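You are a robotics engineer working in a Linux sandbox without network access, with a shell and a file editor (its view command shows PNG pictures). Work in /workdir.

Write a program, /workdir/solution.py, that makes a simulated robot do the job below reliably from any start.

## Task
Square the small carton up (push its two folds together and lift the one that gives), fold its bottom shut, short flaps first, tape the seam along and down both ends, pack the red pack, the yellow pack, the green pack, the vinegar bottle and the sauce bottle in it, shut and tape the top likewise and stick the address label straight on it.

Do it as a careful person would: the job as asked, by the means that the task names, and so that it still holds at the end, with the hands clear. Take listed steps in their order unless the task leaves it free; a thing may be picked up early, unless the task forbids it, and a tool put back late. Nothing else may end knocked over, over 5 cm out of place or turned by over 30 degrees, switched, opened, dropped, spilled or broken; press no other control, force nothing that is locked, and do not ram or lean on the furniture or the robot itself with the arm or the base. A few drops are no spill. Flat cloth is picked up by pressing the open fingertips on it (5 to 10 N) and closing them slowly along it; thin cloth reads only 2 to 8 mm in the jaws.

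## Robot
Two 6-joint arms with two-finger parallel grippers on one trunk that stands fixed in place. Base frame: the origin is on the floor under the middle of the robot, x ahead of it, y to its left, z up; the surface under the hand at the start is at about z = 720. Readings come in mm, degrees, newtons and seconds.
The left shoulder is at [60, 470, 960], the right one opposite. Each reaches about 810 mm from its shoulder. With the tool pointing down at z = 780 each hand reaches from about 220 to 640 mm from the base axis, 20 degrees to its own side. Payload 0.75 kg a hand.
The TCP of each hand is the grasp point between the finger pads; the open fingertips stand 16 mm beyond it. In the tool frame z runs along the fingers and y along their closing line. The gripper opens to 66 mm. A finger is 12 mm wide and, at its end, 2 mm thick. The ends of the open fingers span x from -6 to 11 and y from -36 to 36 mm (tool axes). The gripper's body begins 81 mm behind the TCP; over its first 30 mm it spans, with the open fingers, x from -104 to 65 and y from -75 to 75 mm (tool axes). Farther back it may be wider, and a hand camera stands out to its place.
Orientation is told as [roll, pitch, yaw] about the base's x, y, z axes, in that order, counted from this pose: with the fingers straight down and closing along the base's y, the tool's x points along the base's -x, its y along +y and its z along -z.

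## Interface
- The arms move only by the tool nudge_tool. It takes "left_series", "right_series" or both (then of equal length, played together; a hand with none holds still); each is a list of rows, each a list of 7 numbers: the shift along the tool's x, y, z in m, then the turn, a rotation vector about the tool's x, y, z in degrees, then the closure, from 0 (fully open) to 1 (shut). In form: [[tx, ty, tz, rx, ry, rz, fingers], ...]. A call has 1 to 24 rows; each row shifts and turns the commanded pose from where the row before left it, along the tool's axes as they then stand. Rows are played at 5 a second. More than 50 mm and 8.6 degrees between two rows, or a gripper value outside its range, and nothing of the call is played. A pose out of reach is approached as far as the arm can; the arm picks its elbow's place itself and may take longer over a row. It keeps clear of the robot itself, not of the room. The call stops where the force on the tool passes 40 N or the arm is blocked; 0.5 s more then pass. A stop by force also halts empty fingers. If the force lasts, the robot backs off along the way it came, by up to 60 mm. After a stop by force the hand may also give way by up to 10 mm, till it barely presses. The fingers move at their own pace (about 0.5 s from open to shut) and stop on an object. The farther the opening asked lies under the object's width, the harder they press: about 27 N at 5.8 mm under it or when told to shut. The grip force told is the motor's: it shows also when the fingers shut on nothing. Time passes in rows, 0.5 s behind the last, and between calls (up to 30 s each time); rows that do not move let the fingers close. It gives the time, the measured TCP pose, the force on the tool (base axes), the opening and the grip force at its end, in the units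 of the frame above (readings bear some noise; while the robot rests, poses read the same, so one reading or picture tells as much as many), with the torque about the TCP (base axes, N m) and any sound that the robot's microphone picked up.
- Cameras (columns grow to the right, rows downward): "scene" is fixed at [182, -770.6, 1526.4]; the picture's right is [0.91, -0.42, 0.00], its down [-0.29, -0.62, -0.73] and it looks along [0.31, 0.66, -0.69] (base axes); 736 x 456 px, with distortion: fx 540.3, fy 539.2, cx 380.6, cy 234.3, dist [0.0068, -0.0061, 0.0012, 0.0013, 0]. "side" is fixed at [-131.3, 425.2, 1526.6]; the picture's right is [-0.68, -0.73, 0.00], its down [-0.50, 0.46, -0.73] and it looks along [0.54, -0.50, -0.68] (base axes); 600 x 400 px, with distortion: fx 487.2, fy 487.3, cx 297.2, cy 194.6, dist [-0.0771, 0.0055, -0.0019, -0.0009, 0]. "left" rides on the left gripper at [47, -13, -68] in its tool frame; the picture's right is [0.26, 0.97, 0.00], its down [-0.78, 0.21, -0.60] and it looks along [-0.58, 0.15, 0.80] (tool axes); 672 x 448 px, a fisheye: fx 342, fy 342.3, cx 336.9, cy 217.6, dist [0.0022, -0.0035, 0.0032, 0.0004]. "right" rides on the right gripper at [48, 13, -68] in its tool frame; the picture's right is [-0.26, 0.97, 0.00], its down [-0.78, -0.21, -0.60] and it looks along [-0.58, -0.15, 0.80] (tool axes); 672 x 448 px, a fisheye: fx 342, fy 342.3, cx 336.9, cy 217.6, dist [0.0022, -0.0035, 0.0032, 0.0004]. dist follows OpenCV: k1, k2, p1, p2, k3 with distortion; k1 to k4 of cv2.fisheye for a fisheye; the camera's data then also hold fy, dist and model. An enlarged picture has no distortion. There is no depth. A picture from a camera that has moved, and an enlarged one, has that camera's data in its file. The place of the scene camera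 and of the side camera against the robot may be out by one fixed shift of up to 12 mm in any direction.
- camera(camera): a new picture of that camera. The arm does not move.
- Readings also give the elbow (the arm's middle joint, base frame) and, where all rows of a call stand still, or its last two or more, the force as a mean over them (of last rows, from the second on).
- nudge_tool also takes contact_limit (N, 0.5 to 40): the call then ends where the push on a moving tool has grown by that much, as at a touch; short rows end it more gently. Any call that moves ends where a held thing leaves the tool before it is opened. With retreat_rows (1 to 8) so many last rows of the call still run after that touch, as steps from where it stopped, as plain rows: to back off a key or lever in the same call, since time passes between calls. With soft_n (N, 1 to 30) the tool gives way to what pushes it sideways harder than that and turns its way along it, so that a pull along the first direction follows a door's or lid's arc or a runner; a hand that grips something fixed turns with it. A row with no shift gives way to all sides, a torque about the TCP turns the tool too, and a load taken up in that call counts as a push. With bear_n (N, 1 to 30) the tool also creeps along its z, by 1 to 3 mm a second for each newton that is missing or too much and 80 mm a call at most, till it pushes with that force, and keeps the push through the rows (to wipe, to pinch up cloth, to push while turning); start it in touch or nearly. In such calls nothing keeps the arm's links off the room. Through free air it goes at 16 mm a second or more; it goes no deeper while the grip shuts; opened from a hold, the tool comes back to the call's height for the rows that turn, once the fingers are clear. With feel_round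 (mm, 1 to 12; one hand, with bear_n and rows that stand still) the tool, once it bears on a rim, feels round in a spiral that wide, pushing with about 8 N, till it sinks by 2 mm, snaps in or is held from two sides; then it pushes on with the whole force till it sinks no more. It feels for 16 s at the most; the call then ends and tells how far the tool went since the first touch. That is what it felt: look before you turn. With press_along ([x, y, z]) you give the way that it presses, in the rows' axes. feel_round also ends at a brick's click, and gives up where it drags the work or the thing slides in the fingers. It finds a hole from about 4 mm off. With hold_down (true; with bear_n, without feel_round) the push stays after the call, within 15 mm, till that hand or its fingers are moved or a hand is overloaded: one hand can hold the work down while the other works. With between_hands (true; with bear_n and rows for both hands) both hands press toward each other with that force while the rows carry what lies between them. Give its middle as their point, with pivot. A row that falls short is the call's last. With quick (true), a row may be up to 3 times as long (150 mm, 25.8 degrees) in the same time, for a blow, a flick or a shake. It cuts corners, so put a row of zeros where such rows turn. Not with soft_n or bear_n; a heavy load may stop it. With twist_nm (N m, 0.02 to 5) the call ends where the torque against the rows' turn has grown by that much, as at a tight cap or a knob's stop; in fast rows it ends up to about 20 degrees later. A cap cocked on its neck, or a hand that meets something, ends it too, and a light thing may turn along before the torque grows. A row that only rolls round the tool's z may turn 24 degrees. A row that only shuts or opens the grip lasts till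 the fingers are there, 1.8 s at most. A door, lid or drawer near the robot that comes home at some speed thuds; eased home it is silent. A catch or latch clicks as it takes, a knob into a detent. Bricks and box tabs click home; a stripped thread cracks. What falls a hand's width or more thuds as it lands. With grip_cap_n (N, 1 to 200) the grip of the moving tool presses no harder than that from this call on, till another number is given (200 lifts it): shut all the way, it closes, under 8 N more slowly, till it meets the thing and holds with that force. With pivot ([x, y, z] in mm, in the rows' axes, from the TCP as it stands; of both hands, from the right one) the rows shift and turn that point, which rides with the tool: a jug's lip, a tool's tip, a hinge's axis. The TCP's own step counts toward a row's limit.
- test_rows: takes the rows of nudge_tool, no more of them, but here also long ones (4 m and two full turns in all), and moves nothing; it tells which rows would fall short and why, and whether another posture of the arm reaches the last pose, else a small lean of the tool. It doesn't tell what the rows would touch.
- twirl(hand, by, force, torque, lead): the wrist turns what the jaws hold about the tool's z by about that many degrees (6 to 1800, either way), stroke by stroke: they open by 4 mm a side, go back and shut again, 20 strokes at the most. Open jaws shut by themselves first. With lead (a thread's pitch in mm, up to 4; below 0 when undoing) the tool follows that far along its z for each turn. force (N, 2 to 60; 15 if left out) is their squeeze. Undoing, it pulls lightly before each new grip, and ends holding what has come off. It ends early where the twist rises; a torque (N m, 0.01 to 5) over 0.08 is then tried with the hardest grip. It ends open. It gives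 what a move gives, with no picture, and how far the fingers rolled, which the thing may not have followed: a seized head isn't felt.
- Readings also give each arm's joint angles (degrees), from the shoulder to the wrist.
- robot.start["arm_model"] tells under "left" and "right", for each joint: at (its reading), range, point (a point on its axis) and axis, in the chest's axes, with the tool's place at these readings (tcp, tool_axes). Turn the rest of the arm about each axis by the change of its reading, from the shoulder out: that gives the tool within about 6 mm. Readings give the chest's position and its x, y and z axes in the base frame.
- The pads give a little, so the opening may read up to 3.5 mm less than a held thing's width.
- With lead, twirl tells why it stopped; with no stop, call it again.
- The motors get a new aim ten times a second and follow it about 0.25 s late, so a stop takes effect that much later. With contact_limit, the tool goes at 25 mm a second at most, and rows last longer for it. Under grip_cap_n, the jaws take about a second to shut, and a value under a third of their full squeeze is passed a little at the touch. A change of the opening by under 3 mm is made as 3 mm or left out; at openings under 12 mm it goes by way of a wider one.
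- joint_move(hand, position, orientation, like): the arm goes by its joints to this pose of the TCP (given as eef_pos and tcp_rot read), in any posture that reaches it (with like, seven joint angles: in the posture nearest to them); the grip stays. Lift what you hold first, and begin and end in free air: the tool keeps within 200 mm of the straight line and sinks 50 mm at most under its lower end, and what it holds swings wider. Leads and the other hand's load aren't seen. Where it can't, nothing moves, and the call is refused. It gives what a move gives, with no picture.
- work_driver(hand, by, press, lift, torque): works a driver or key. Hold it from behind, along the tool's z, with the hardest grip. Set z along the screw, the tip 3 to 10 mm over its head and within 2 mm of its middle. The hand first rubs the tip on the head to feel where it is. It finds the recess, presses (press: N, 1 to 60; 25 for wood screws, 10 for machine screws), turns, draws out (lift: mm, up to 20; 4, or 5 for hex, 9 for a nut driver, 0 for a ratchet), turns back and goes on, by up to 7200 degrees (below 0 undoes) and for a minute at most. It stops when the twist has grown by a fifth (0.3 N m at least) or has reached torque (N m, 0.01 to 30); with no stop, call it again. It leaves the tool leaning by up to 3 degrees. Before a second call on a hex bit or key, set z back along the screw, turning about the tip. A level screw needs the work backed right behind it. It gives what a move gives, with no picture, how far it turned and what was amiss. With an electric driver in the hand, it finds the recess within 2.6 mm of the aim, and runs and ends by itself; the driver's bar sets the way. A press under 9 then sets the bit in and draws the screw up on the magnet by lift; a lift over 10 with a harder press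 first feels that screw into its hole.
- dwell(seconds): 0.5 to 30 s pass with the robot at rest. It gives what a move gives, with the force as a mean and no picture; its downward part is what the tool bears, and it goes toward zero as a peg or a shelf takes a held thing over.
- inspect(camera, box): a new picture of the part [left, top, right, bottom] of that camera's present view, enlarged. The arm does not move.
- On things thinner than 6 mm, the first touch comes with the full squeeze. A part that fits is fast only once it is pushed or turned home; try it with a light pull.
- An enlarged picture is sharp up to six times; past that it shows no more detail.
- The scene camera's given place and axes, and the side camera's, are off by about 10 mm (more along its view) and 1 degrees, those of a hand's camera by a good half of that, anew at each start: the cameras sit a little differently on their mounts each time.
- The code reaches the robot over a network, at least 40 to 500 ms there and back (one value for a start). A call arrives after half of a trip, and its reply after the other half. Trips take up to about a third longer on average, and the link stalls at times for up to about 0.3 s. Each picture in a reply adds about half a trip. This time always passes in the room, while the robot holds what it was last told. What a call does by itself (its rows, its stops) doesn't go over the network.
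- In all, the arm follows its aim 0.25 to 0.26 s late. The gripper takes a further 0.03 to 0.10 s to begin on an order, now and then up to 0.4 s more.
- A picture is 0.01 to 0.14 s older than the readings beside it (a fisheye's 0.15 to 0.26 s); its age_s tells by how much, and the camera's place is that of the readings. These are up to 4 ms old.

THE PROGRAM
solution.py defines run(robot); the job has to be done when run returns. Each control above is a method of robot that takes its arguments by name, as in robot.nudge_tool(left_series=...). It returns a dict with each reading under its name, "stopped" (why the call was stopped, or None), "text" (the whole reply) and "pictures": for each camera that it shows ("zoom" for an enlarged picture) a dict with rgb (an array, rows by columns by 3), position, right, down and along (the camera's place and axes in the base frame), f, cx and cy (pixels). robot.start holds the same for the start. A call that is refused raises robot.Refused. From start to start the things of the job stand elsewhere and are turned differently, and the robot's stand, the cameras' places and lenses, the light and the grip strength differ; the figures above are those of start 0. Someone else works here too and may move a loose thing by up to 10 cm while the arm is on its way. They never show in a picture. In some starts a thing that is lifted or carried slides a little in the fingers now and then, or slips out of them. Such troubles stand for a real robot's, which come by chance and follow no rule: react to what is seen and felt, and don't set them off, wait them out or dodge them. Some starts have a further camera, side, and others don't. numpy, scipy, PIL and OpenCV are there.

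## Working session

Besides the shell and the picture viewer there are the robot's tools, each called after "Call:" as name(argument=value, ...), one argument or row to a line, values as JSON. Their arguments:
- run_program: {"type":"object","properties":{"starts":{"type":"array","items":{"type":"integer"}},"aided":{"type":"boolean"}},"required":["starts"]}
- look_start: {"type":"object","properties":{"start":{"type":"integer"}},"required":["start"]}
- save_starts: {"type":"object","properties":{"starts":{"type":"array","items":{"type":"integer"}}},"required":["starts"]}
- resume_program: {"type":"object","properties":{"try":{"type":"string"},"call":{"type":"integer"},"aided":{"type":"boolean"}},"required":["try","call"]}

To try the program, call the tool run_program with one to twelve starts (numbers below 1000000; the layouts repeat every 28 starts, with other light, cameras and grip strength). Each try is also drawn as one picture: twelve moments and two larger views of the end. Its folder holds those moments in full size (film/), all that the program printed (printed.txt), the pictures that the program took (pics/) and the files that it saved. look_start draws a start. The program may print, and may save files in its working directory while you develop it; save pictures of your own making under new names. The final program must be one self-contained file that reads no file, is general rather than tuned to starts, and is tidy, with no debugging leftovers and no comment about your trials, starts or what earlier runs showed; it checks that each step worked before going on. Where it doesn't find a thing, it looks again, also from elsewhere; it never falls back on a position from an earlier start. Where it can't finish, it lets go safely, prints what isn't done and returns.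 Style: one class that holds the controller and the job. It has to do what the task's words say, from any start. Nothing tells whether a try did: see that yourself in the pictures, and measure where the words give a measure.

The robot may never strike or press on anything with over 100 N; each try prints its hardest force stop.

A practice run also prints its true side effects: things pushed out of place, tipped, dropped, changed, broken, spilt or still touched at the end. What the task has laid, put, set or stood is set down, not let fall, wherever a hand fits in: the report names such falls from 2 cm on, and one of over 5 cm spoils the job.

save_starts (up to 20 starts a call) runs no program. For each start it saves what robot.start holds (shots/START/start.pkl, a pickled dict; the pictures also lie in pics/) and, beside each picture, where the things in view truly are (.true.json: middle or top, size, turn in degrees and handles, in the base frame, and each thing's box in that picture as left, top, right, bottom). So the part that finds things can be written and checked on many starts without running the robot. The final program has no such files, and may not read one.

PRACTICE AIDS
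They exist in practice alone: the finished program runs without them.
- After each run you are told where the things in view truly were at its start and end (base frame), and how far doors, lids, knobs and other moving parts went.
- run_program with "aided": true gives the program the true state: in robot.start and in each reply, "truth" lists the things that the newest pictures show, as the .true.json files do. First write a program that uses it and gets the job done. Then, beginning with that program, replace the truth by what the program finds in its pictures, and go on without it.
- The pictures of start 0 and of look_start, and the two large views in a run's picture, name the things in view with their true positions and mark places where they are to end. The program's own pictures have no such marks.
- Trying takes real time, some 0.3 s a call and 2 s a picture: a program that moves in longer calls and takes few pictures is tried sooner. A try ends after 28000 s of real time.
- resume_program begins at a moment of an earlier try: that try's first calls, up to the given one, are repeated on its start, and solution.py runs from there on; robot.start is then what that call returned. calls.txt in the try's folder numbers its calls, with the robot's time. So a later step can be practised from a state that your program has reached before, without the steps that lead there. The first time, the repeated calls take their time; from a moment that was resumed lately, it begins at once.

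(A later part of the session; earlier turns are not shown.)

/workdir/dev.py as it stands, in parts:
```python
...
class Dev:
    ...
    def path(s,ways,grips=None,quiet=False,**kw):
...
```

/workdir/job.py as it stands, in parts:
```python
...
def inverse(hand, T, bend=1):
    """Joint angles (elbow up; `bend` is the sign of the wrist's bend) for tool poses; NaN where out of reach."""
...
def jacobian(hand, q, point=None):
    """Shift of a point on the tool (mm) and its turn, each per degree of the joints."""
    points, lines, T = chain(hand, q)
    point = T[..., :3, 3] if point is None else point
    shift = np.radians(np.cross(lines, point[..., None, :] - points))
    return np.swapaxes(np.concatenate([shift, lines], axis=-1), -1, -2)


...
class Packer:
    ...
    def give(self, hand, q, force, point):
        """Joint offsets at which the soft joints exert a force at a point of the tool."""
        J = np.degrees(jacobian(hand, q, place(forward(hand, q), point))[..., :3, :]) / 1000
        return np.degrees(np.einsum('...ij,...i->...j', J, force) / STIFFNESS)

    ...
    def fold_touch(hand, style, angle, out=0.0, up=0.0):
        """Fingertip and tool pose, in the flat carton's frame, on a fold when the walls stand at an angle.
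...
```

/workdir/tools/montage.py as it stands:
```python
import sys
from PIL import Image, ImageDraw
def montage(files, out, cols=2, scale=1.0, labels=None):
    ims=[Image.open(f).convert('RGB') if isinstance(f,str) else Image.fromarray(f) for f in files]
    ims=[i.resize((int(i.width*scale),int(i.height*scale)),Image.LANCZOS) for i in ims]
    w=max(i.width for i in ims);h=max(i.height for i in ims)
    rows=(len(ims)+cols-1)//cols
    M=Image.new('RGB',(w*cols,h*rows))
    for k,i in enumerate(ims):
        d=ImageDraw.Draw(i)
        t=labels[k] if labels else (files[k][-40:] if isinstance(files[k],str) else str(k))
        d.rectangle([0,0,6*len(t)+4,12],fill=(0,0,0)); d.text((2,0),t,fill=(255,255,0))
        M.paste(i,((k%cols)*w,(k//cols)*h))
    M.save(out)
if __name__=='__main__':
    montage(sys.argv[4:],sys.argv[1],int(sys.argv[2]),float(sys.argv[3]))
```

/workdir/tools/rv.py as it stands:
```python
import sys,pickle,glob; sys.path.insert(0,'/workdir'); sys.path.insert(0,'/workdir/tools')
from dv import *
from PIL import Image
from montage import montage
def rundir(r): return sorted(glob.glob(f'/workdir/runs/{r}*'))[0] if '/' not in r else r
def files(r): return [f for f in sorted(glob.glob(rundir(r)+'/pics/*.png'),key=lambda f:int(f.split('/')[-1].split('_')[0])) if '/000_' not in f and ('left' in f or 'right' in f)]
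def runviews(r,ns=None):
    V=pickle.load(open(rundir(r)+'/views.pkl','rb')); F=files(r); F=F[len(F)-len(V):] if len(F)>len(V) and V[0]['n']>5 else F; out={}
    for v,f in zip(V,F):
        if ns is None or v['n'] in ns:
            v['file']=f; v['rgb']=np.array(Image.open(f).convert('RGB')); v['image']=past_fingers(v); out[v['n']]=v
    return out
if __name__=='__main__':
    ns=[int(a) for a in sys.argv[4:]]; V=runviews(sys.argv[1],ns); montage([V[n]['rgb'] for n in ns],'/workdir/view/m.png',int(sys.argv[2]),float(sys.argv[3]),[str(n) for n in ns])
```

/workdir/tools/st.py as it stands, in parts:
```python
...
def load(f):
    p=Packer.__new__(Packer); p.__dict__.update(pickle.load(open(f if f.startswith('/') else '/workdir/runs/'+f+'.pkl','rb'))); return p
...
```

```bash
cd /workdir; cat tools/st.py; ls runs/102_start23/film | head -20; sed -n '/^== 1/,/^== 2/p' runs/102_start25/log.txt | cut -c1-190 | head -60
```

```text
import sys; sys.path.insert(0,'/workdir'); sys.path.insert(0,'/workdir/tools')
from dv import *
def load(f):
    p=Packer.__new__(Packer); p.__dict__.update(pickle.load(open(f if f.startswith('/') else '/workdir/runs/'+f+'.pkl','rb'))); return p
def px(P,s): P=np.asarray(P); return np.stack([(650-P[...,1])*s,(800-P[...,0])*s],-1).round().astype(np.int32)
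def draw(p,extra=(),s=.4,title='',points=()):
    im=np.full((int(700*s),int(1350*s),3),255,np.uint8)
    for n,T in list(p.things.items())+list(extra):
        if n=='card top': continue
        (a,b,_),m=p.shapes[n]; c={'tray':(120,120,120),'flat carton':(60,140,200),'box':(0,0,255),'gun':(0,0,120),'feeder':(0,0,0)}.get(n,(0,160,0))
        P=place(T,cuboid((-a/2,a/2),(-b/2,b/2),(-_/2,_/2))+m)
        cv2.polylines(im,[cv2.convexHull(px(P,s))],True,c,1,cv2.LINE_AA)
    for P in points:
        for q in px(P,s).reshape(-1,2): cv2.circle(im,tuple(q.tolist()),1,(200,0,200))
    cv2.line(im,*[tuple(x) for x in px(place(p.things['far side'],[(0,-700,0),(0,700,0)]),s).tolist()],(0,100,200))
    cv2.line(im,tuple(px([175,600],s).tolist()),tuple(px([175,-600],s).tolist()),(0,0,0))
    cv2.putText(im,title,(3,12),0,.4,(0,0,0)); im[-1]=0; im[:,-1]=0
    return im
def sheet(ims,cols,out='/workdir/view/m.png'):
    ims=ims+[ims[0]*0]*(-len(ims)%cols); cv2.imwrite(out,np.vstack([np.hstack(ims[i:i+cols]) for i in range(0,len(ims),cols)]))
00_0s.png
01_11s.png
02_30s.png
03_42s.png
04_82s.png
05_97s.png
06_120s.png
07_134s.png
08_158s.png
09_179s.png
10_213s.png
11_225s.png
== 1 squaring the carton up call 41 t 43 cpu 16
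plan 28 [356.6  20.2] -89 {'left': (-25, 150, -1), 'right': (-25, 150, 1)}
   saw flat carton [46, 47] 0.38 at [361  23 719] -91 moved [ 4.   2.6 -1. ] -1.5 err [ 1.6  2.8 -0.7] -0.7
      62 touch l e[ 0.5 -0.4  2.2] F[-4 -3  1] r e[-1.2  1.4  2.2] F[ 4 -2  1] | lw:2 rw:2 c[361, 97, 722] -90 0
      63 2 l e[0.9 0.1 1.9] F[-12  -4   2] r e[-1.6  1.5  2. ] F[11 -1  2] | lw:2 rw:2 c[361, 97, 722] -90 0
      65 8 l e[ 34.6 -18.9   5.6] F[-2 -2  1] r e[-33.  -21.2  11.4] F[-2  0 -4] | lw:2 rw:2 c[354, 61, 723] -84 1
      66 15 l e[ 35.  -18.5   5.8] F[-2 -3  1] r e[-35.4 -21.8  10.6] F[-3  2 -4] | lw:2 rw:2 c[354, 61, 723] -85 1
   saw flat carton [71, 72] 0.42 at [357 -14 718] -84 moved [ -3.3 -37.2  -1.2] 6.9 err [-4.7 -0.8 -1.9] 1.1
plan 20 [357.3 -14.3] -84 {'left': (-45, 150, -1), 'right': (-45, 150, -1)}
   saw flat carton [76, 77] 0.50 at [362 -16 720] -85 moved [ 4.9 -1.6  1.5] -0.9 err [ 1.4 -2.3 -0.4] 0.2
      92 touch l e[ 1.  -0.7  1.9] F[-3 -1  2] r e[-4.5  0.8  2.8] F[ 2 -2  2] | lw:2 rw:2 c[353, 58, 722] -83 0
      93 2 l e[ 9.4 -4.8  4.2] F[-3 -1  2] r e[-16.6  -5.5   4.4] F[ 1 -1  1] | lw:2 rw:2 c[351, 50, 722] -81 0
      95 8 l e[ 17.5 -11.    5.7] F[-12  -2   2] r e[-35.5 -21.1  10. ] F[-1  3 -2] | lw:2 rw:2 c[349, 42, 723] -79 1
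      96 15 l e[ 17.7 -11.4   5.7] F[-12  -3   1] r e[-37.8 -21.    9. ] F[ 0  0 -3] | lw:2 rw:2 c[349, 42, 723] -79 0
   saw flat carton [100, 101] 0.45 at [358 -29 720] -79 moved [ -4.  -13.4   0.7] 6.2 err [-3.5  2.2  0.3] 0.4
plan 27 [332.7  -3.9] -91 {'left': (0, 150, -1), 'right': (0, 150, -1)}
   saw flat carton [105, 106] 0.42 at [363 -32 720] -79 moved [ 4.4 -2.1  0.1] -0.7 err [1.7 0.2 0.4] -0.3
   saw flat carton [115, 116] 0.41 at [337  -9 720] -89 moved [ 4.5 -4.9 -0.8] 2.1 err [-3.6 -0.8 -0.5] 0.5
plan 26 [337.3  -8.8] -89 {'left': (-25, 150, -1), 'right': (-25, 150, -1)}
   saw flat carton [122, 123] 0.51 at [342 -10 719] -89 moved [ 4.4 -1.4 -0. ] -0.9 err [ 2.  -2.2 -0.5] -0.4
      138 touch l e[-0.1 -0.   1.6] F[-5 -3  3] r e[-1.7  0.6  3.1] F[ 4 -3  1] | lw:2 rw:2 c[339, 64, 722] -89 0
      139 2 l e[0.8 1.  1.1] F[-13  -1   3] r e[-1.7  0.8  2.9] F[13  0  2] | lw:2 rw:2 c[339, 64, 722] -89 0
      141 8 l e[ 19.  -10.2   4.3] F[-12  -2   2] r e[-30.9 -17.6  10.1] F[-1  1 -3] | lw:2 rw:2 c[335, 45, 722] -86 0
      142 15 l e[ 19.2 -11.    4.2] F[-13  -2   2] r e[-34.7 -15.5  12.3] F[-3  3 -3] | lw:2 rw:2 c[334, 45, 722] -86 0
   saw flat carton [146, 147] 0.43 at [334 -30 719] -84 moved [ -8.  -20.1  -0.8] 5.1 err [-4.7 -0.7 -1.3] 0.7
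plan 25 [331.7 -10.4] -90 {'left': (0, 150, -1), 'right': (0, 150, -1)}
   saw flat carton [153, 154] 0.39 at [334 -34 720] -84 moved [ 0.7 -3.9  1.1] 0.6 err [-4.8 -4.6 -0.2] 1.3
   saw flat carton [163, 164] 0.40 at [338 -12 720] -90 moved [ 6.  -1.2  0.9] 0.2 err [-4.1 -0.6 -0.4] 0.9
plan 23 [337.8 -11.6] -90 {'left': (0, 150, -1), 'right': (0, 150, -1)}
   saw flat carton [169, 170] 0.46 at [342 -13 719] -91 moved [ 4.4 -1.7 -0.2] -0.9 err [ 1.5 -2.3 -0.6] -0.0
      185 touch l e[1.7 0.7 0.6] F[-4 -4  1] r e[-4.   0.2  2.3] F[ 2 -3  1] | lw:2 rw:2 c[342, 60, 722] -91 0
      186 2 l e[12.1 -7.8  1.8] F[-3 -2  2] r e[-16.4  -6.1   4.6] F[ 1 -1  0] | lw:2 rw:2 c[340, 48, 722] -90 0
      188 8 l e[ 22.1 -15.8   2.8] F[-15  -5   1] r e[-33.1 -20.    7.9] F[-1  1 -2] | lw:2 rw:2 c[296, 30, 722] -80 0
      189 15 l e[ 22.2 -15.7   2.7] F[-15  -3   4] r e[-37.1 -19.4  10.2] F[-2  1 -3] | lw:2 rw:2 c[296, 30, 722] -80 0
   saw flat carton [193, 194] 0.38 at [308 -52 719] -79 moved [-33.7 -38.6  -0.6] 12.5 err [-2.5 -8.3 -1.1] 1.4
   at call 194 in square_up
Trouble in squaring the carton up: the carton stays flat
   saw flat carton [202, 203] 0.45 at [306 -44 721] -80 moved [-2.   7.8  2.1] -1.1 err [-3.1 -0.3  1. ] 0.4
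plan 22 [356.5  15.9] -98 {'left': (0, 150, -1), 'right': (0, 150, -1)}
   saw flat carton [208, 209] 0.39 at [305 -44 722] -78 moved [-1.5 -0.1  1. ] 1.2 err [-6.1 -0.7  1.9] 1.6
   saw flat carton [218, 219] 0.44 at [358  10 718] -99 moved [ 1.4 -6.  -3.2] -1.5 err [-1.2 -3.1 -2.3] -0.1
plan 31 [357.9   9.9] -99 {'left': (-25, 150, -1), 'right': (-25, 150, -1)}
   saw flat carton [223, 224] 0.52 at [360  11 719] -99 moved [2.3 1.  1.1] 0.2 err [ 0.8 -2.  -1.2] 0.1
      239 touch l e[-0.2 -1.1  0.6] F[-4 -4  3] r e[-2.5  0.2  1.3] F[ 4 -2  1] | lw:2 rw:2 c[370, 86, 722] -99 0
      240 2 l e[ 0.2 -0.1  0.6] F[-13  -4   5] r e[-2.7  1.   1.4] F[12  0  1] | lw:2 rw:2 c[371, 85, 722] -99 0
      242 8 l e[1.7 0.5 0.7] F[-25  -3   7] r e[-0.6 -1.3 -0.4] F[21  0 -3] | lw:2 rw:2 c[370, 84, 726] -99 2
      243 15 l e[1.7 0.7 0.5] F[-24  -3   9] r e[-0.9  1.1 -0.4] F[19  0 -1] | lw:14 rw:14 c[371, 84, 722] -99 0
      244 24 l e[2.5 0.8 0.6] F[-20   3  10] r e[-1.9  4.4  2.9] F[25 -1  3] | lw:25 rw:25 c[372, 84, 722] -98 0
      245 34 l e[ 2.1 -1.5  0.2] F[-12   4   2] r e[-4.9  5.8  8. ] F[14 -1  4] | lw:38 rw:38 c[371, 83, 723] -98 0
      246 46 l e[ 2.7 -3.2 -2.3] F[-4  5 -5] r e[-5.8 -0.5  7.9] F[ 5 -1 -1] | lw:51 rw:51 c[367, 81, 724] -98 1
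      247 60 l e[-0.6 -2.5 -2. ] F[-2  4 -5] r e[-2.2 -2.  -0.1] F[0 1 0] | lw:62 rw:62 c[361, 46, 726] -98 2
      248 74 l e[-1.6 -1.2 -2. ] F[-4 -4  1] r e[-1.2  0.6  0.3] F[-1  1  0] | lw:75 rw:75 c[354, -6, 727] -98 2
      249 88 l e[-3.6 -0.8 -0.5] F[-5 -4  2] r e[ 0.2 -0.  -0.6] F[ 0  2 -2] | lw:88 rw:88 c[347, -51, 729] -98 3
      254 135 l e[-1.8 -0.   1.2] F[-1  1 -3] r e[-7.6 -2.8  9.1] F[ 1 -1  6] | lw:134 rw:134 c[347, -51, 722] -98 0
   saw box [261, 262] 0.32 at [343 -60 800] -98 moved [-5.3  3.4  4.7] 1.0 err [-1.7  2.2  3.1] 0.0 sh -0 [-2 -1  0 -1 -2 -1  0 -2] | lw:91 rw:91
== 2 standing it bottom up call 262 t 336 cpu 30
== 10 packing the sauce bottle call 823 t 1106 cpu 61
sauce bottle relay left 25 [270. 140.] 0
   saw sauce bottle [827] 0.26 at [522 472 726] 60 moved [-1.2  0.7  1. ] 0.0 err [-3.7 -0.3 -0.2] 0.0
      831 ('gripped', 'sauce bottle', 20.7) l e[-0.1 -0.7 -0.6] F[-1  0  5] |  c[466, -12, 790] -41 90
```

```bash
cd /workdir; python3 - <<'E'
import re,glob,numpy as np
np.set_printoptions(precision=1,suppress=True,linewidth=170)
for f in sorted(glob.glob('runs/10[02]_start*/log.txt')):
    t=open(f).read(); s=t.split('== 1 ')[0]
    out=[]
    for n in ('flat carton','label','gun','red pack','green pack','sauce bottle'):
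        m=re.search(r'saw '+n+r' .*err \[(.*?)\]',s)
        out.append(np.array(m.group(1).split(),float).round().astype(int) if m else None)
    print(f.split('/')[1],*out,re.search(r'agreeing (\d+)',s).group(1) if 'agreeing' in s else '')
    for l in t.split('\n'):
        m=re.search(r'(saw|MISS) (.*?) \[.*moved \[(.*?)\]',l)
        if m and (m.group(1)=='MISS' or np.linalg.norm(np.array(m.group(3).split(),float))>14): print('     ',l[:125])
E
```

```text
100_start0 [ 2 -4 -2] [ 1 -2 -2] [-2 -2 -2] [ 3 -2 -1] [ 3 -2 -1] [ 3 -3 -1] 1976
100_start12 [ 2  2 -1] [ 4  4 -1] [2 4 0] [-3  1  0] [-3  0 -1] [-3  2 -1] 1871
100_start2 [-1 -5 -1] [-6 -5  0] [-11  -5  -1] [ 4 -5 -4] [ 2 -4 -4] [ 4 -3 -3] 1960
100_start5 [ 2  2 -1] [ 6  3 -2] [4 3 0] [ 4  5 -1] [ 3  4 -3] [ 4  4 -2] 2026
100_start7 [-2  4 -1] [1 6 0] [0 7 0] [-5  4 -2] [-5  6 -6] [-5  6 -2] 3115
         saw vinegar bottle [557] 0.17 at [386 222 726] 180 moved [ -1.5 -25.   -0.4] 0.0 err [ -5.7 -19.9  -0.3] 0.0
100_start8 [-1  1 -3] [ 1  1 -3] [-2  2 -2] [-3  2 -3] [-2  2 -1] [-2  1 -1] 1361
102_start1 [ 2 -1  0] [ 3 -1  0] [1 0 0] [ 2  0 -2] [ 2  0 -3] [ 1  1 -2] 2885
         MISS box [788, 789] 0.10 at [367 -91 790] -41 moved [ 0.5 -1.   0.4] -1.3 err [11.7 -6.3  0.4] -0.8 sh 8 [-6 -1 -1  0 90 9
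102_start11 [4 3 0] [7 5 1] [6 5 2] [2 5 0] [1 5 0] [2 6 0] 2666
102_start16 [-2 -2  1] [-2 -2  1] [-6 -1  2] [ 2 -1 -2] [ 3 -1 -3] [ 1 -1 -1] 1502
102_start17 [2 4 1] [6 5 0] [ 8  6 -1] [-4  6 -2] [-1  7 -5] [-2  7 -4] 1569
         saw box [406, 407] 0.16 at [344 -12 863] -14 moved [-33.4  88.8  -6.8] 28.9 err [70.5 15.2 -1.3] 30.3 sh 2 [-5  1  0 -2 87
102_start2 [-1 -5 -1] [-5 -5  0] [-10  -5  -1] [ 5 -4 -4] [ 2 -4 -3] [ 5 -3 -3] 1930
         saw box [363] 0.29 at [385 -91 868] -41 moved [  7.6 -11.    7.2] -0.4 err [ 1.4 -1.4  4.1] -0.8 sh 8 [-1 -1 -4  1 87 87 4
         saw box [367, 370] 0.25 at [389 -92 870] -41 moved [ 11.1 -12.9   9.4] -0.2 err [ 5.1 -3.4  6.4] -0.6 sh 8 [-2 -1 -3 -1 87
         saw box [392, 393] 0.18 at [377 -80 863] -40 moved [-12.   12.9  -7.9] 0.3 err [-6.6  9.2 -1.5] -0.3 sh 8 [-2 -1 -3  0 87 
         saw box [416] 0.28 at [385 -91 867] -41 moved [  8.2 -10.9   4.8] -0.5 err [ 1.  -1.2  3.4] -0.9 sh 8 [-2 -1 -3  0 87 87 4
         saw box [420, 423] 0.24 at [389 -93 871] -41 moved [ 12.1 -13.    8.6] -0.2 err [ 5.2 -3.6  7.1] -0.6 sh 8 [-3 -1 -2 -2 87
102_start21 [-3 -6  0] [-6 -6  1] [-11  -5   2] [ 0 -5  0] [ 1 -4 -2] [ 2 -5 -1] 1978
102_start22 [-3 -1  0] [-5  0  1] [-8  0  3] [-3  0  0] [-4 -1 -1] [-3 -2  0] 1385
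         MISS box [108, 109] 0.06 at [ 375 -247  798] -83 moved [ 0.2 -0.6 -0.8] 0.3 err [  8.8 -82.7   0.6] -0.1 sh 2 [-1  2  0 -1
         saw box [144, 145] 0.16 at [ 360 -178  799] -84 moved [-10.5 -92.9 -65.4] -42.6 err [ -6.5 -14.9   1.6] -0.6 sh 11 [ 0  3 
         MISS box [160, 161] 0.09 at [ 365 -176  799] -82 moved [0.9 0.4 2.3] 1.9 err [ -1.1 -12.9   2.4] 1.2 sh 11 [ 1  3  0 -1  2
         saw box [196, 197] 0.18 at [ 363 -179  797] -84 moved [ -7.3 -94.2 -66.8] -42.6 err [ -3.3 -16.2   0.2] -0.6 sh 12 [ 2  3 
         MISS box [212, 213] 0.08 at [ 367 -175  799] -81 moved [1.8 1.5 2.4] 2.2 err [  0.7 -11.8   2.3] 1.6 sh 11 [ 2  3 -1 -1  2
         saw box [247, 248] 0.18 at [ 362 -177  797] -84 moved [ -7.7 -92.1 -66.7] -42.5 err [ -3.7 -14.1   0.3] -0.5 sh 11 [ 2  3 
102_start23 [ 4  4 -5] [ 6  5 -5] [ 6  4 -6] [ 2  4 -4] [ 2  4 -4] [ 0  3 -1] 1921
         MISS flat carton [66, 67] 0.22 at [ 394 -195  713] -86 moved [-0.5 -3.7  0. ] -3.0 err [ 5.5 -0.  -6.8] -2.2
102_start25 [-4  0  0] [-2  3  1] [-6  3  2] [ 0  1 -3] [ 0  0 -4] [-2 -1 -1] 1589
         saw flat carton [71, 72] 0.42 at [357 -14 718] -84 moved [ -3.3 -37.2  -1.2] 6.9 err [-4.7 -0.8 -1.9] 1.1
         saw flat carton [100, 101] 0.45 at [358 -29 720] -79 moved [ -4.  -13.4   0.7] 6.2 err [-3.5  2.2  0.3] 0.4
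         saw flat carton [146, 147] 0.43 at [334 -30 719] -84 moved [ -8.  -20.1  -0.8] 5.1 err [-4.7 -0.7 -1.3] 0.7
         saw flat carton [193, 194] 0.38 at [308 -52 719] -79 moved [-33.7 -38.6  -0.6] 12.5 err [-2.5 -8.3 -1.1] 1.4
102_start6 [-3 -4 -2] [-5 -3 -2] [-8 -3 -2] [-1 -3 -6] [-1 -2 -3] [-1 -2 -3] 2183
102_start8 [-1  2 -3] [ 1  1 -3] [-2  2 -3] [-3  2 -3] [-2  2 -1] [-3  1  0] 1353
102_start9 [2 2 2] [4 5 2] [3 6 3] [-1  4  0] [-2  2  1] [-2  4  1] 2566
```

```bash
cd /workdir; sed -n '97,101p' runs/102_start23/calls.txt | cut -c1-300; python3 - <<'E'
import sys; sys.path.insert(0,'/workdir/tools')
from st import *
p=load('102_start23/sx'); print(p.zero, p.mount['right'][:3,3],p.mount['left'][:3,3])
st={'left': (-45, 150, -1), 'right': (-45, 150, -1)}
F=p.things['flat carton']
for h in HANDS:
    T=F@p.fold_touch(h,st[h],2,8,0)[1]; q=inverse(h,T); J=jacobian(h,q)[:3]; C=J@p.give(h,q,np.eye(3),TIP).T; print(h,q,'\n',np.linalg.inv(C).round(2)*10)
E
python3 tools/montage.py view/m.png 2 0.8 runs/102_start23/film/06_120s.png runs/102_start23/film/07_134s.png runs/102_start23/film/08_158s.png runs/102_start23/film/10_213s.png
```

```text
97 151.9 s nudge_tool
98 152.8 s nudge_tool
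99 154.7 s nudge_tool
100 156.1 s nudge_tool
101 158.4 s nudge_tool
{'left': array([-0.5,  0.3, -0.1,  0.5,  0.5,  2.1]), 'right': array([ 0.7,  0.2,  0.5, -0.3, -2.9,  2.7])} [-1.8 -4.  -1.5] [-4.6  2.4  5. ]
left [ 54.2  50.4  78.7  38.   53.7 -17.1] 
 [[ 4.7 -5.  -3.7]
 [-5.4 16.   9.9]
 [-4.2 10.4 15.1]]
right [ 17.1  23.9 130.7  24.3  25.7 -12.4] 
 [[ 11.2   3.6 -12.5]
 [  3.8  10.   -7.6]
 [-13.7  -8.   43. ]]
```

View /workdir/view/m.png

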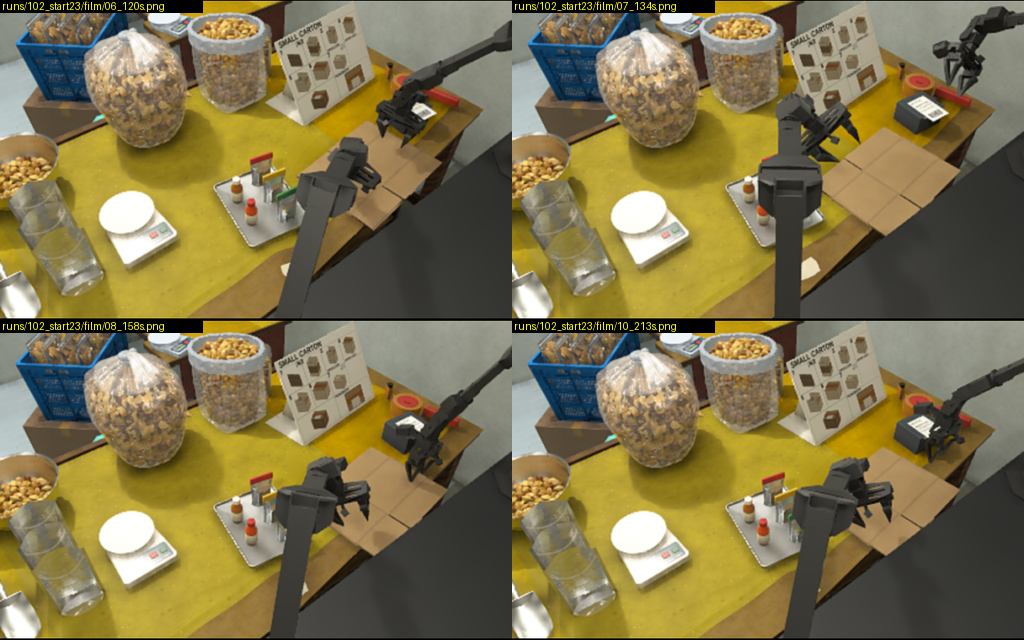

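```bash
cd /workdir; sed -n '/^== 12/,/^Trouble/p' runs/102_start25/log.txt | cut -c1-150 | grep -v '^      10[0-3][0-9] \[' ; sed -n '1040,1056p' runs/102_start25/calls.txt | tr '\n' ';'; grep -h -A1 'gripped.*gun\|down r' runs/102_start{1,11,21}/log.txt | grep 'down r' | cut -c1-60 | head -30
```

```text
== 12 taping the top call 971 t 1298 cpu 64
room 9 0
   saw gun [976] 0.21 at [ 479 -426  722] 13 moved [4.5 1.8 0.2] -0.5 err [-6.1  3.2  1.8] -0.1
      981 ('gripped', 'gun', 21.8) r e[1.5 0.9 1.6] F[0 0 0] | btf:48 ftf:50 lbf:90 ltf:87 lw:90 rtf:87 c[466, -13, 790] -41 90
   saw box [989] 0.43 at [414 -68 793] -41 moved [0.7 2.4 2.4] -0.7 err [-2.5  1.4  2.7] -0.3 sh -1 [87 87 47 47 90 90 90 90] | btf:48 ftf:50 ltf:87 l
      999 [152 100  82   0   0] 0 roller [153.1  -3.1  91.2] F [ 2  8 -2] w 21.8 | [466, -13, 790] -41 90
   grip 0.30 [ 0.3  0.  -8.5] [-0.1  2.8 -0. ]
      1049 down r e[ 0.9 -1.7  4.1] F[ -9 -11  38] | bbf:90 btf:90 rbf:90 rtf:90 rw:90 c[466, -13, 790] -41 90
   STOP 1050 stopped in row 1 (right hand): the force on the tool passed its limit at 40 N (the readings are from after the stop); the commanded pose 
   at call 1050 in drive < follow < move < put < put_back < tape_seam
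Trouble in taping the top: a move ended early (stopped in row 1 (right hand): the force on the tool passed its limit at 40 N (the readings are from af
1040 1404.4 s nudge_tool;1041 1407.8 s nudge_tool;1042 1408.6 s nudge_tool;1043 1409.4 s nudge_tool;1044 1410.2 s nudge_tool;1045 1410.9 s nudge_tool;1046 1412.3 s nudge_tool;1047 1413.1 s nudge_tool;1048 1413.8 s nudge_tool;1049 1415.2 s nudge_tool;1050 1416.0 s nudge_tool;1051 1417.1 s nudge_tool;1052 1419.3 s nudge_tool;1053 1421.5 s nudge_tool;1054 1422.5 s nudge_tool;1055 1423.3 s nudge_tool;1056 1424.6 s nudge_tool;      319 down r e[ 1.1 -0.7 -1.9] F[-3  1 -4] | ftf:2 rbf:9
      445 down r e[2.4 1.1 1. ] F[1 0 0] | bbf:90 btf:1 rbf:
      478 down r e[-1.  -0.3  1.8] F[1 0 6] | bbf:90 btf:1 f
      533 down r e[ 0.7 -0.4  0. ] F[1 0 0] | bbf:90 btf:1 r
      567 down r e[ 0.8 -0.3  2.2] F[-1  1  1] | bbf:90 btf:
      624 down r e[1.4 1.  1. ] F[ 1 -1  1] | bbf:90 btf:1 r
      659 down r e[0.4 0.7 1.9] F[ 0 -1  3] | bbf:90 btf:1 f
      718 down r e[0.1 0.9 1.2] F[1 0 2] | bbf:90 fbf:90 ftf
      777 down r e[-0.5 -0.6  0.9] F[ 0 -5  6] | bbf:90 fbf:
      944 down r e[2.6 0.6 2.2] F[-4 -3  2] | bbf:90 rbf:90 
      370 down r e[ 1.1 -0.8 -1.3] F[-4  3 -6] | ftf:2 lbf:9
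      491 down r e[-1.4  1.3  5. ] F[1 2 1] | bbf:90 fbf:90 
      556 down r e[0.2 0.6 1.8] F[1 1 1] | fbf:90 ftf:1 lw:9
      617 down r e[-1.  -0.   0.6] F[1 1 4] | bbf:90 fbf:90 
      674 down r e[-0.8  2.3  2.9] F[1 1 3] | bbf:90 fbf:90 
      746 down r e[0.2 1.3 2.9] F[0 0 3] | bbf:90 fbf:90 ftf
      913 down r e[2.4 1.1 3.8] F[-3 -3  3] | bbf:90 btf:90 
      287 down r e[ 0.3 -0.5 -0.6] F[-2  0  1] | lbf:90 lw:9
      413 down r e[-0.1 -0.2  1.2] F[1 0 4] | bbf:90 fbf:90 
      472 down r e[-0.3 -1.3 -0.5] F[0 0 2] | fbf:90 ftf:1 l
      538 down r e[-0.4 -0.3  2.3] F[ 0 -2  5] | bbf:90 fbf:
      602 down r e[-0.6  1.   1.9] F[-1  2  2] | bbf:90 fbf:
      656 down r e[0.5 0.6 1.7] F[0 2 3] | bbf:90 fbf:90 ftf
      816 down r e[2.  1.  3.5] F[-3 -1  1] | rbf:90 rw:90 c
      914 down r e[2.5 0.7 3.1] F[-3 -1  2] | rbf:90 rw:90 c
```

```bash
cd /workdir; sed -n '/^== 4/,/^Trouble/p' runs/102_start17/log.txt | cut -c1-150; sed -n '/^== 12/,/^Trouble/p' runs/102_start21/log.txt | cut -c1-150 | grep roller
```

```text
== 4 taping the bottom call 211 t 361 cpu 35
room 21 0
   saw gun [215] 0.21 at [ 543 -482  719] 13 moved [ 0.3  2.1 -0.3] -0.2 err [ 7.9  7.6 -0.9] 1.5
      217 ('gripped', 'gun', 21.8) r e[ 1.  -0.5 -0.3] F[-3  2 -4] | bbf:52 fbf:48 lbf:87 lw:90 rbf:87 c[329, -152, 864] -42 90
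   saw box [224] 0.34 at [382 -90 866] -43 moved [-2.1  1.   3.2] -1.6 err [2.1 6.6 1.8] -0.7 sh 2 [-2 -1  0 -1 87 87 48 49] | bbf:52 fbf:48 lbf:87 lw
      235 [152 100  82   0   0] 0 roller [154.7   0.7 100.1] F [ 3  8 -1] w 21.8 | 329, -152, 864] -42 90
   grip 0.24 [-5.2 -0.3 10.2] [ 0.  -3.  -0.1]
      238 [150  12  82   0   0] 0 roller [152.1   1.4  15.3] F [ 1  4 -3] w 21.8 | 329, -152, 864] -42 90
      239 [134  12  82   0   0] 0 roller [135.6   1.9  12.4] F [ 1  7 -3] w 21.8 | 329, -152, 864] -42 90
      240 [124  12  82  -6   0] -2 roller [117.9   1.2  12.3] F [ 9  7 -2] w 22.2 | 329, -152, 864] -42 90 heard: rip
      241 [124  56  82  -8   0] 0 roller [111.    0.5  53. ] F [ 8  1 -8] w 22.6 | 329, -152, 864] -42 90 heard: rip
      242 [124  72  82  -3   0] 0 roller [111.6   2.   70.8] F [ 1 -4 -7] w 22.6 | 329, -152, 864] -42 90
      243 [122  88  82   0   0] 0 roller [123.2  -0.1  91.6] F [-1 -5 -7] w 21.8 | 329, -152, 864] -42 90
      244 [104  89  82   0   0] 0 roller [104.9  -0.3  88.7] F [ 1  7 -1] w 21.8 | 329, -152, 864] -42 90
      245 [103  83  82   0  -6] -2 roller [105.1  -0.5  85.9] F [1 5 3] w 21.8 | 329, -152, 864] -42 90 heard: rip
      246 [100  83  82   0  -9] -3 roller [104.3  -1.1  85.8] F [1 1 0] w 21.8 | 329, -152, 864] -42 90
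      247 [70 83 81  0 -9] -3 roller [76.  -1.8 85.9] F [2 5 4] w 21.8 | 329, -152, 864] -42 90 heard: rip
      248 [40 83 78  0 -9] -3 roller [39.7 -3.5 85.8] F [0 1 0] w 21.8 | 329, -152, 864] -42 90 heard: rip
      255 [38 83 78  0 -9] -4 roller [38.7 -4.6 86. ] F [ 1 -2 -1] w 21.8 | 329, -152, 864] -42 90
      256 [ 5 83 67  0 -9] -4 roller [ 4.1 -0.8 85.2] F [ 2 -5  0] w 21.8 | 329, -152, 864] -42 90 heard: rip
      257 [-30  83  56   0  -8] -5 roller [-32.4   0.3  84.1] F [ 3 -6  0] w 21.8 | 329, -152, 864] -42 90
      258 [-62  83  47   0  -8] -5 roller [-66.2   0.5  82.5] F [ 4 -5  0] w 21.8 | 329, -152, 864] -42 90
      259 [-98  83  37   0  -8] -5 roller [-102.3    1.6   80.2] F [ 6 -5  0] w 21.8 | 329, -152, 864] -42 90
      260 [-116   83   32    0   -1] -5 roller [-117.9    0.9   83.6] F [ 7 -7 -7] w 21.8 | 329, -152, 864] -42 90 heard: snap
      261 [-131   70   30    0    0] 0 roller [-130.     1.9   73.6] F [ 8 -7 -6] w 21.8 | 329, -152, 864] -42 90
      262 [-128   58   30    1    0] 0 roller [-130.7    1.5   57.4] F [-11   7  -4] w 21.8 | 329, -152, 864] -42 90
      263 [-124   55   30    7    0] 0 roller [-120.9   -0.6   60.9] F [-15   7  -3] w 22.6 | 329, -152, 864] -42 90
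      264 [-124   52   30    8    0] 1 roller [-119.2    0.1   60.2] F [-15   7  -2] w 22.6 | 329, -152, 864] -42 90
      265 [-124    6   30    8    0] 2 roller [-118.8   -0.1   22. ] F [-10   1  -1] w 22.6 | 329, -152, 864] -42 90
      266 [-124    8   38    7    0] 3 roller [-116.9   -1.4   14.7] F [-14   7  -4] w 22.6 | 329, -152, 864] -42 90
      267 [-124   10   46    7    0] 2 roller [-116.    -1.6   17.7] F [-15   7  -4] w 22.6 | 330, -152, 864] -42 90
      268 [-124   12   52    8    0] 2 roller [-114.3    0.3   25.9] F [-15   7  -1] w 23.0 | 330, -152, 864] -42 90
      269 [-125   12   58    9    0] 1 roller [-113.5    1.3   30.2] F [-15   6   2] w 23.4 | 330, -152, 864] -42 90
      270 [-142   14   52    0    0] 0 roller [-141.9    1.1   18.7] F [ 4 -6 -6] w 22.2 | 330, -152, 864] -42 90
      271 [-146   70   54    0    0] 0 roller [-143.1    1.7   71.3] F [ 1 -1 -7] w 21.8 | 330, -152, 864] -42 90
      272 [-136  116   62    0    0] 0 roller [-130.8    1.6  114.5] F [-1  2 -6] w 21.8 | 330, -152, 864] -42 90
      288 down r e[ 0.2 -0.1 -1.7] F[-5  3 -8] | ftf:2 rbf:90 rw:90 c[330, -152, 864] -42 90
   saw box [295, 296] 0.30 at [386 -91 868] -42 moved [ 3.8 -0.8  2.6] 0.7 err [5.5 5.2 4.4] 0.0 sh 2 [-3 -2  1 -3 90 90 90 90] | bbf:90 fbf:90 lbf:90
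   tail [295] 0000000000000000000
   tail [296] 067777777777777????
taped [0.6 0.  1. ]
   at call 296 in tape_seam
Trouble in taping the bottom: the tape does not lie along the seam and down both ends
      764 [152 100  82   0   0] 0 roller [152.6  -0.7  99.7] F [ 3  5 -4] w 21.8 | 422, -115, 790] -42 90
      767 [150  12  82   0   0] 0 roller [149.6  -0.5  14.1] F [-1  1 -2] w 21.8 | 422, -115, 790] -42 90
      768 [134  12  82   0   0] 0 roller [133.   -0.3  10.8] F [ 3  5 -4] w 21.8 | 422, -115, 790] -42 90
      769 [124  12  82  -6   0] 4 roller [108.8   1.2  10. ] F [ 8  6 -4] w 23.3 | 422, -115, 790] -42 90 heard: rip
      770 [124  56  82  -8   0] 6 roller [105.2  -0.6  52.5] F [ 9  1 -8] w 23.7 | 422, -115, 790] -42 90 heard: rip
      771 [124  72  82  -3   0] 6 roller [106.    2.5  71.3] F [ 1  2 -7] w 23.7 | 422, -115, 790] -42 90
      772 [122  88  82   0   0] 0 roller [119.5   0.9  89.2] F [ 0  0 -7] w 21.8 | 422, -115, 790] -42 90
      773 [104  89  82   0   0] 0 roller [105.1   1.1  88.7] F [ 2  7 -3] w 21.8 | 422, -115, 790] -42 90
      774 [103  83  82   0  -6] -2 roller [104.5   0.9  85.6] F [2 4 5] w 21.8 | 422, -115, 790] -42 90 heard: rip
      775 [100  83  82   0  -9] -2 roller [102.3  -0.3  85.4] F [2 3 4] w 21.8 | 422, -115, 790] -42 90
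      776 [70 83 81  0 -9] -3 roller [72.  -1.8 85.5] F [2 4 5] w 21.8 | 422, -115, 790] -42 90 heard: rip
      777 [40 83 78  0 -9] -3 roller [40.8 -0.2 85.4] F [1 4 2] w 21.8 | 422, -115, 790] -42 90 heard: rip
      784 [38 83 78  0 -9] -3 roller [38.6 -2.3 85.4] F [2 4 4] w 21.8 | 422, -115, 790] -42 90
      785 [ 5 83 67  0 -9] -3 roller [ 0.6  1.1 84.5] F [ 1 -2  3] w 21.8 | 422, -115, 790] -42 90 heard: rip
      786 [-30  83  56   0  -8] -4 roller [-35.1   1.2  83.5] F [ 3 -3  2] w 21.8 | 422, -115, 790] -42 90 heard: rip
      787 [-62  83  47   0  -8] -5 roller [-69.2   1.3  81.8] F [ 3 -3  2] w 21.8 | 422, -115, 790] -42 90 heard: rip
      788 [-98  83  37   0  -8] -4 roller [-106.7    1.8   78.1] F [ 5 -3  2] w 21.8 | 422, -115, 790] -42 90 heard: rip
      789 [-116   83   32    0   -1] -4 roller [-119.7    0.3   82.4] F [ 5 -4 -4] w 21.8 | 422, -115, 790] -42 90
      790 [-131   70   30    0    0] 0 roller [-132.5    1.5   71.8] F [ 5 -4 -4] w 21.8 | 422, -115, 790] -42 90
      791 [-128   58   30    1    0] 0 roller [-128.3    0.5   61.4] F [-1  0 -2] w 21.8 | 422, -115, 790] -42 90
      792 [-124   55   30    7    0] 4 roller [-115.4   -0.4   62. ] F [-10   4  -6] w 23.3 | 422, -115, 790] -42 90 heard: rip
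      793 [-124   52   30    8    0] 6 roller [-114.5   -0.    61.2] F [-13   4  -4] w 23.3 | 422, -115, 790] -42 90
      794 [-124    6   30    8    0] 7 roller [-113.7    0.6   17.7] F [-10   0  -2] w 23.7 | 422, -115, 790] -42 90 heard: rip, snap, rip
      795 [-124    8   38    7    0] 8 roller [-111.4   -1.8   16.3] F [-12   3  -6] w 23.7 | 422, -115, 790] -42 90
      796 [-124   10   46    7    0] 8 roller [-109.8   -0.7   21.8] F [-11   4  -4] w 23.7 | 422, -115, 790] -42 90 heard: snap, rip, snap
      797 [-142   14   52    0    0] 0 roller [-140.9    0.6   13.4] F [-1  0 -6] w 23.3 | 422, -115, 790] -42 90
      798 [-146   70   54    0    0] 0 roller [-145.     0.8   69.2] F [-2  1 -7] w 23.3 | 422, -115, 790] -42 90
      799 [-136  116   62    0    0] 0 roller [-136.7    2.1  116.7] F [ 0  0 -7] w 23.3 | 422, -115, 790] -42 90
```

```bash
cd /workdir; python3 - <<'E'
import sys; sys.path.insert(0,'/workdir/tools')
from rv import *
V=runviews('102_start17',[295,296,397,398]); W=runviews('102_start2',[327,328])
montage([V[295]['rgb'],V[296]['rgb'],V[397]['rgb'],V[398]['rgb'],W[327]['rgb'],W[328]['rgb']],'view/m.png',2,.9,['17:295','296','397','398','2:327','328'])
E
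sed -n '/^Trouble/,$p' runs/102_start17/log.txt | cut -c1-120 | sed -n '2,32p'
```

```text
   saw box [304, 305] 0.21 at [384 -91 865] -41 moved [-1.3 -0.2 -3.5] 1.3 err [5.5 3.8 0.9] 1.3 sh 2 [-3 -1  1 -2 87 87
   saw gun [308, 311] 0.21 at [ 549 -481  721] 13 moved [6.3 1.1 2.2] -0.3 err [6.2 4.7 1.3] 1.1
room 20 0
   saw gun [316] 0.22 at [ 549 -480  720] 13 moved [-0.   1.6 -0.9] 0.2 err [6.2 6.4 0.3] 1.3
      320 ('gripped', 'gun', 21.8) r e[0.4 0.2 0.4] F[-3  2 -1] | bbf:90 fbf:90 lbf:90 lw:90 rbf:90 c[330, -152, 864] -4
   saw box [329] 0.27 at [390 -97 866] -42 moved [ 5.3 -5.6  1.2] -1.5 err [ 9.3 -0.5  2.1] -0.2 sh 2 [-3 -1  1 -2 87 87
      341 [152 100  82   0   0] 0 roller [153.5  -0.8  98.7] F [4 8 0] w 21.8 | 327, -155, 864] -42 90
   grip 0.24 [-2.9 -0.2 10. ] [-0.  -3.7 -0. ]
      344 [150  12  82   0   0] 0 roller [150.9  -1.4  12.3] F [ 2  7 -4] w 21.8 | 327, -155, 864] -42 90
      345 [134  12  82   0   0] 0 roller [135.4  -0.4  11.6] F [ 2  7 -3] w 21.8 | 327, -155, 864] -42 90
      346 [124  12  82  -6   0] 2 roller [111.8  -0.4  11.1] F [ 8  7 -2] w 21.8 | 328, -155, 864] -42 90 heard: rip
      347 [124  56  82  -8   0] 7 roller [101.9  -0.5  52. ] F [ 8  2 -7] w 22.6 | 327, -155, 864] -42 90 heard: rip
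      348 [124  72  82  -3   0] 7 roller [104.1   1.9  71.5] F [ 0 -5 -7] w 22.6 | 327, -155, 864] -42 90 heard: rip
      349 [122  88  82   0   0] 0 roller [123.2  -0.5  89.5] F [-1 -5 -7] w 21.8 | 327, -155, 864] -42 90
      350 [104  89  82   0   0] 0 roller [105.   -0.7  87.8] F [ 2  7 -2] w 21.8 | 327, -155, 864] -42 90
      351 [103  83  82   0  -6] 3 roller [109.4  -4.1  79. ] F [2 6 2] w 21.8 | 327, -155, 864] -42 90
      352 [100  83  82   0  -9] 8 roller [115.5  -9.3  71.9] F [4 5 0] w 21.8 | 327, -155, 864] -42 90 heard: rip
      353 [70 83 81  0 -9] 12 roller [106.5 -13.2  61.9] F [ 7  6 -1] w 22.2 | 327, -155, 864] -42 90 heard: rip
      354 [40 83 78  0 -9] 12 roller [ 98.1 -13.7  60.9] F [11  7 -3] w 23.0 | 327, -156, 864] -42 90
      361 [38 83 78  0 -9] 12 roller [37.8 -8.7 58. ] F [ 1  4 -4] w 21.8 | 268, -115, 864] -39 90
      362 [ 5 83 67  0 -9] 12 roller [28.7 -9.2 58.8] F [ 7 -4 -6] w 21.8 | 268, -115, 864] -39 90
      363 [-30  83  56   0  -8] 12 roller [ 5.7 -5.5 63.5] F [10 -7 -4] w 23.0 | [257, -99, 864] -44 90
      364 [-62  83  47   0  -8] 6 roller [-59.7   0.9  73.3] F [ 4 -4  4] w 23.0 | [257, -99, 864] -44 90
      365 [-98  83  37   0  -8] 5 roller [-102.3    1.7   69.7] F [ 5 -5  2] w 23.0 | [257, -99, 864] -44 90 heard: snap
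      366 [-116   83   32    0   -1] 5 roller [-116.8    0.    83. ] F [ 6 -6 -5] w 21.8 | [257, -99, 864] -44 90
      367 [-131   70   30    0    0] 0 roller [-124.9    1.7   82.2] F [ 6 -6 -3] w 21.8 | [257, -99, 864] -44 90
      368 [-128   58   30    1    0] 0 roller [-117.6    3.4   80.5] F [-9  6  3] w 21.8 | [257, -99, 864] -44 90
      369 [-124   55   30    7    0] 12 roller [-87.3   5.   80.5] F [-7  7  0] w 21.8 | [257, -99, 864] -44 90
      370 [-124   52   30    8    0] 12 roller [-69.4   2.7  80.9] F [-8  7  1] w 21.8 | [257, -99, 864] -44 90
      371 [-124    6   30    8    0] 12 roller [-61.1   7.9  66.2] F [-2  0 12] w 23.0 | [257, -99, 864] -44 90
      372 [-124    8   38    7    0] 12 roller [-60.9  10.1  67.2] F [-6  4 10] w 23.4 | [257, -99, 864] -44 90
```

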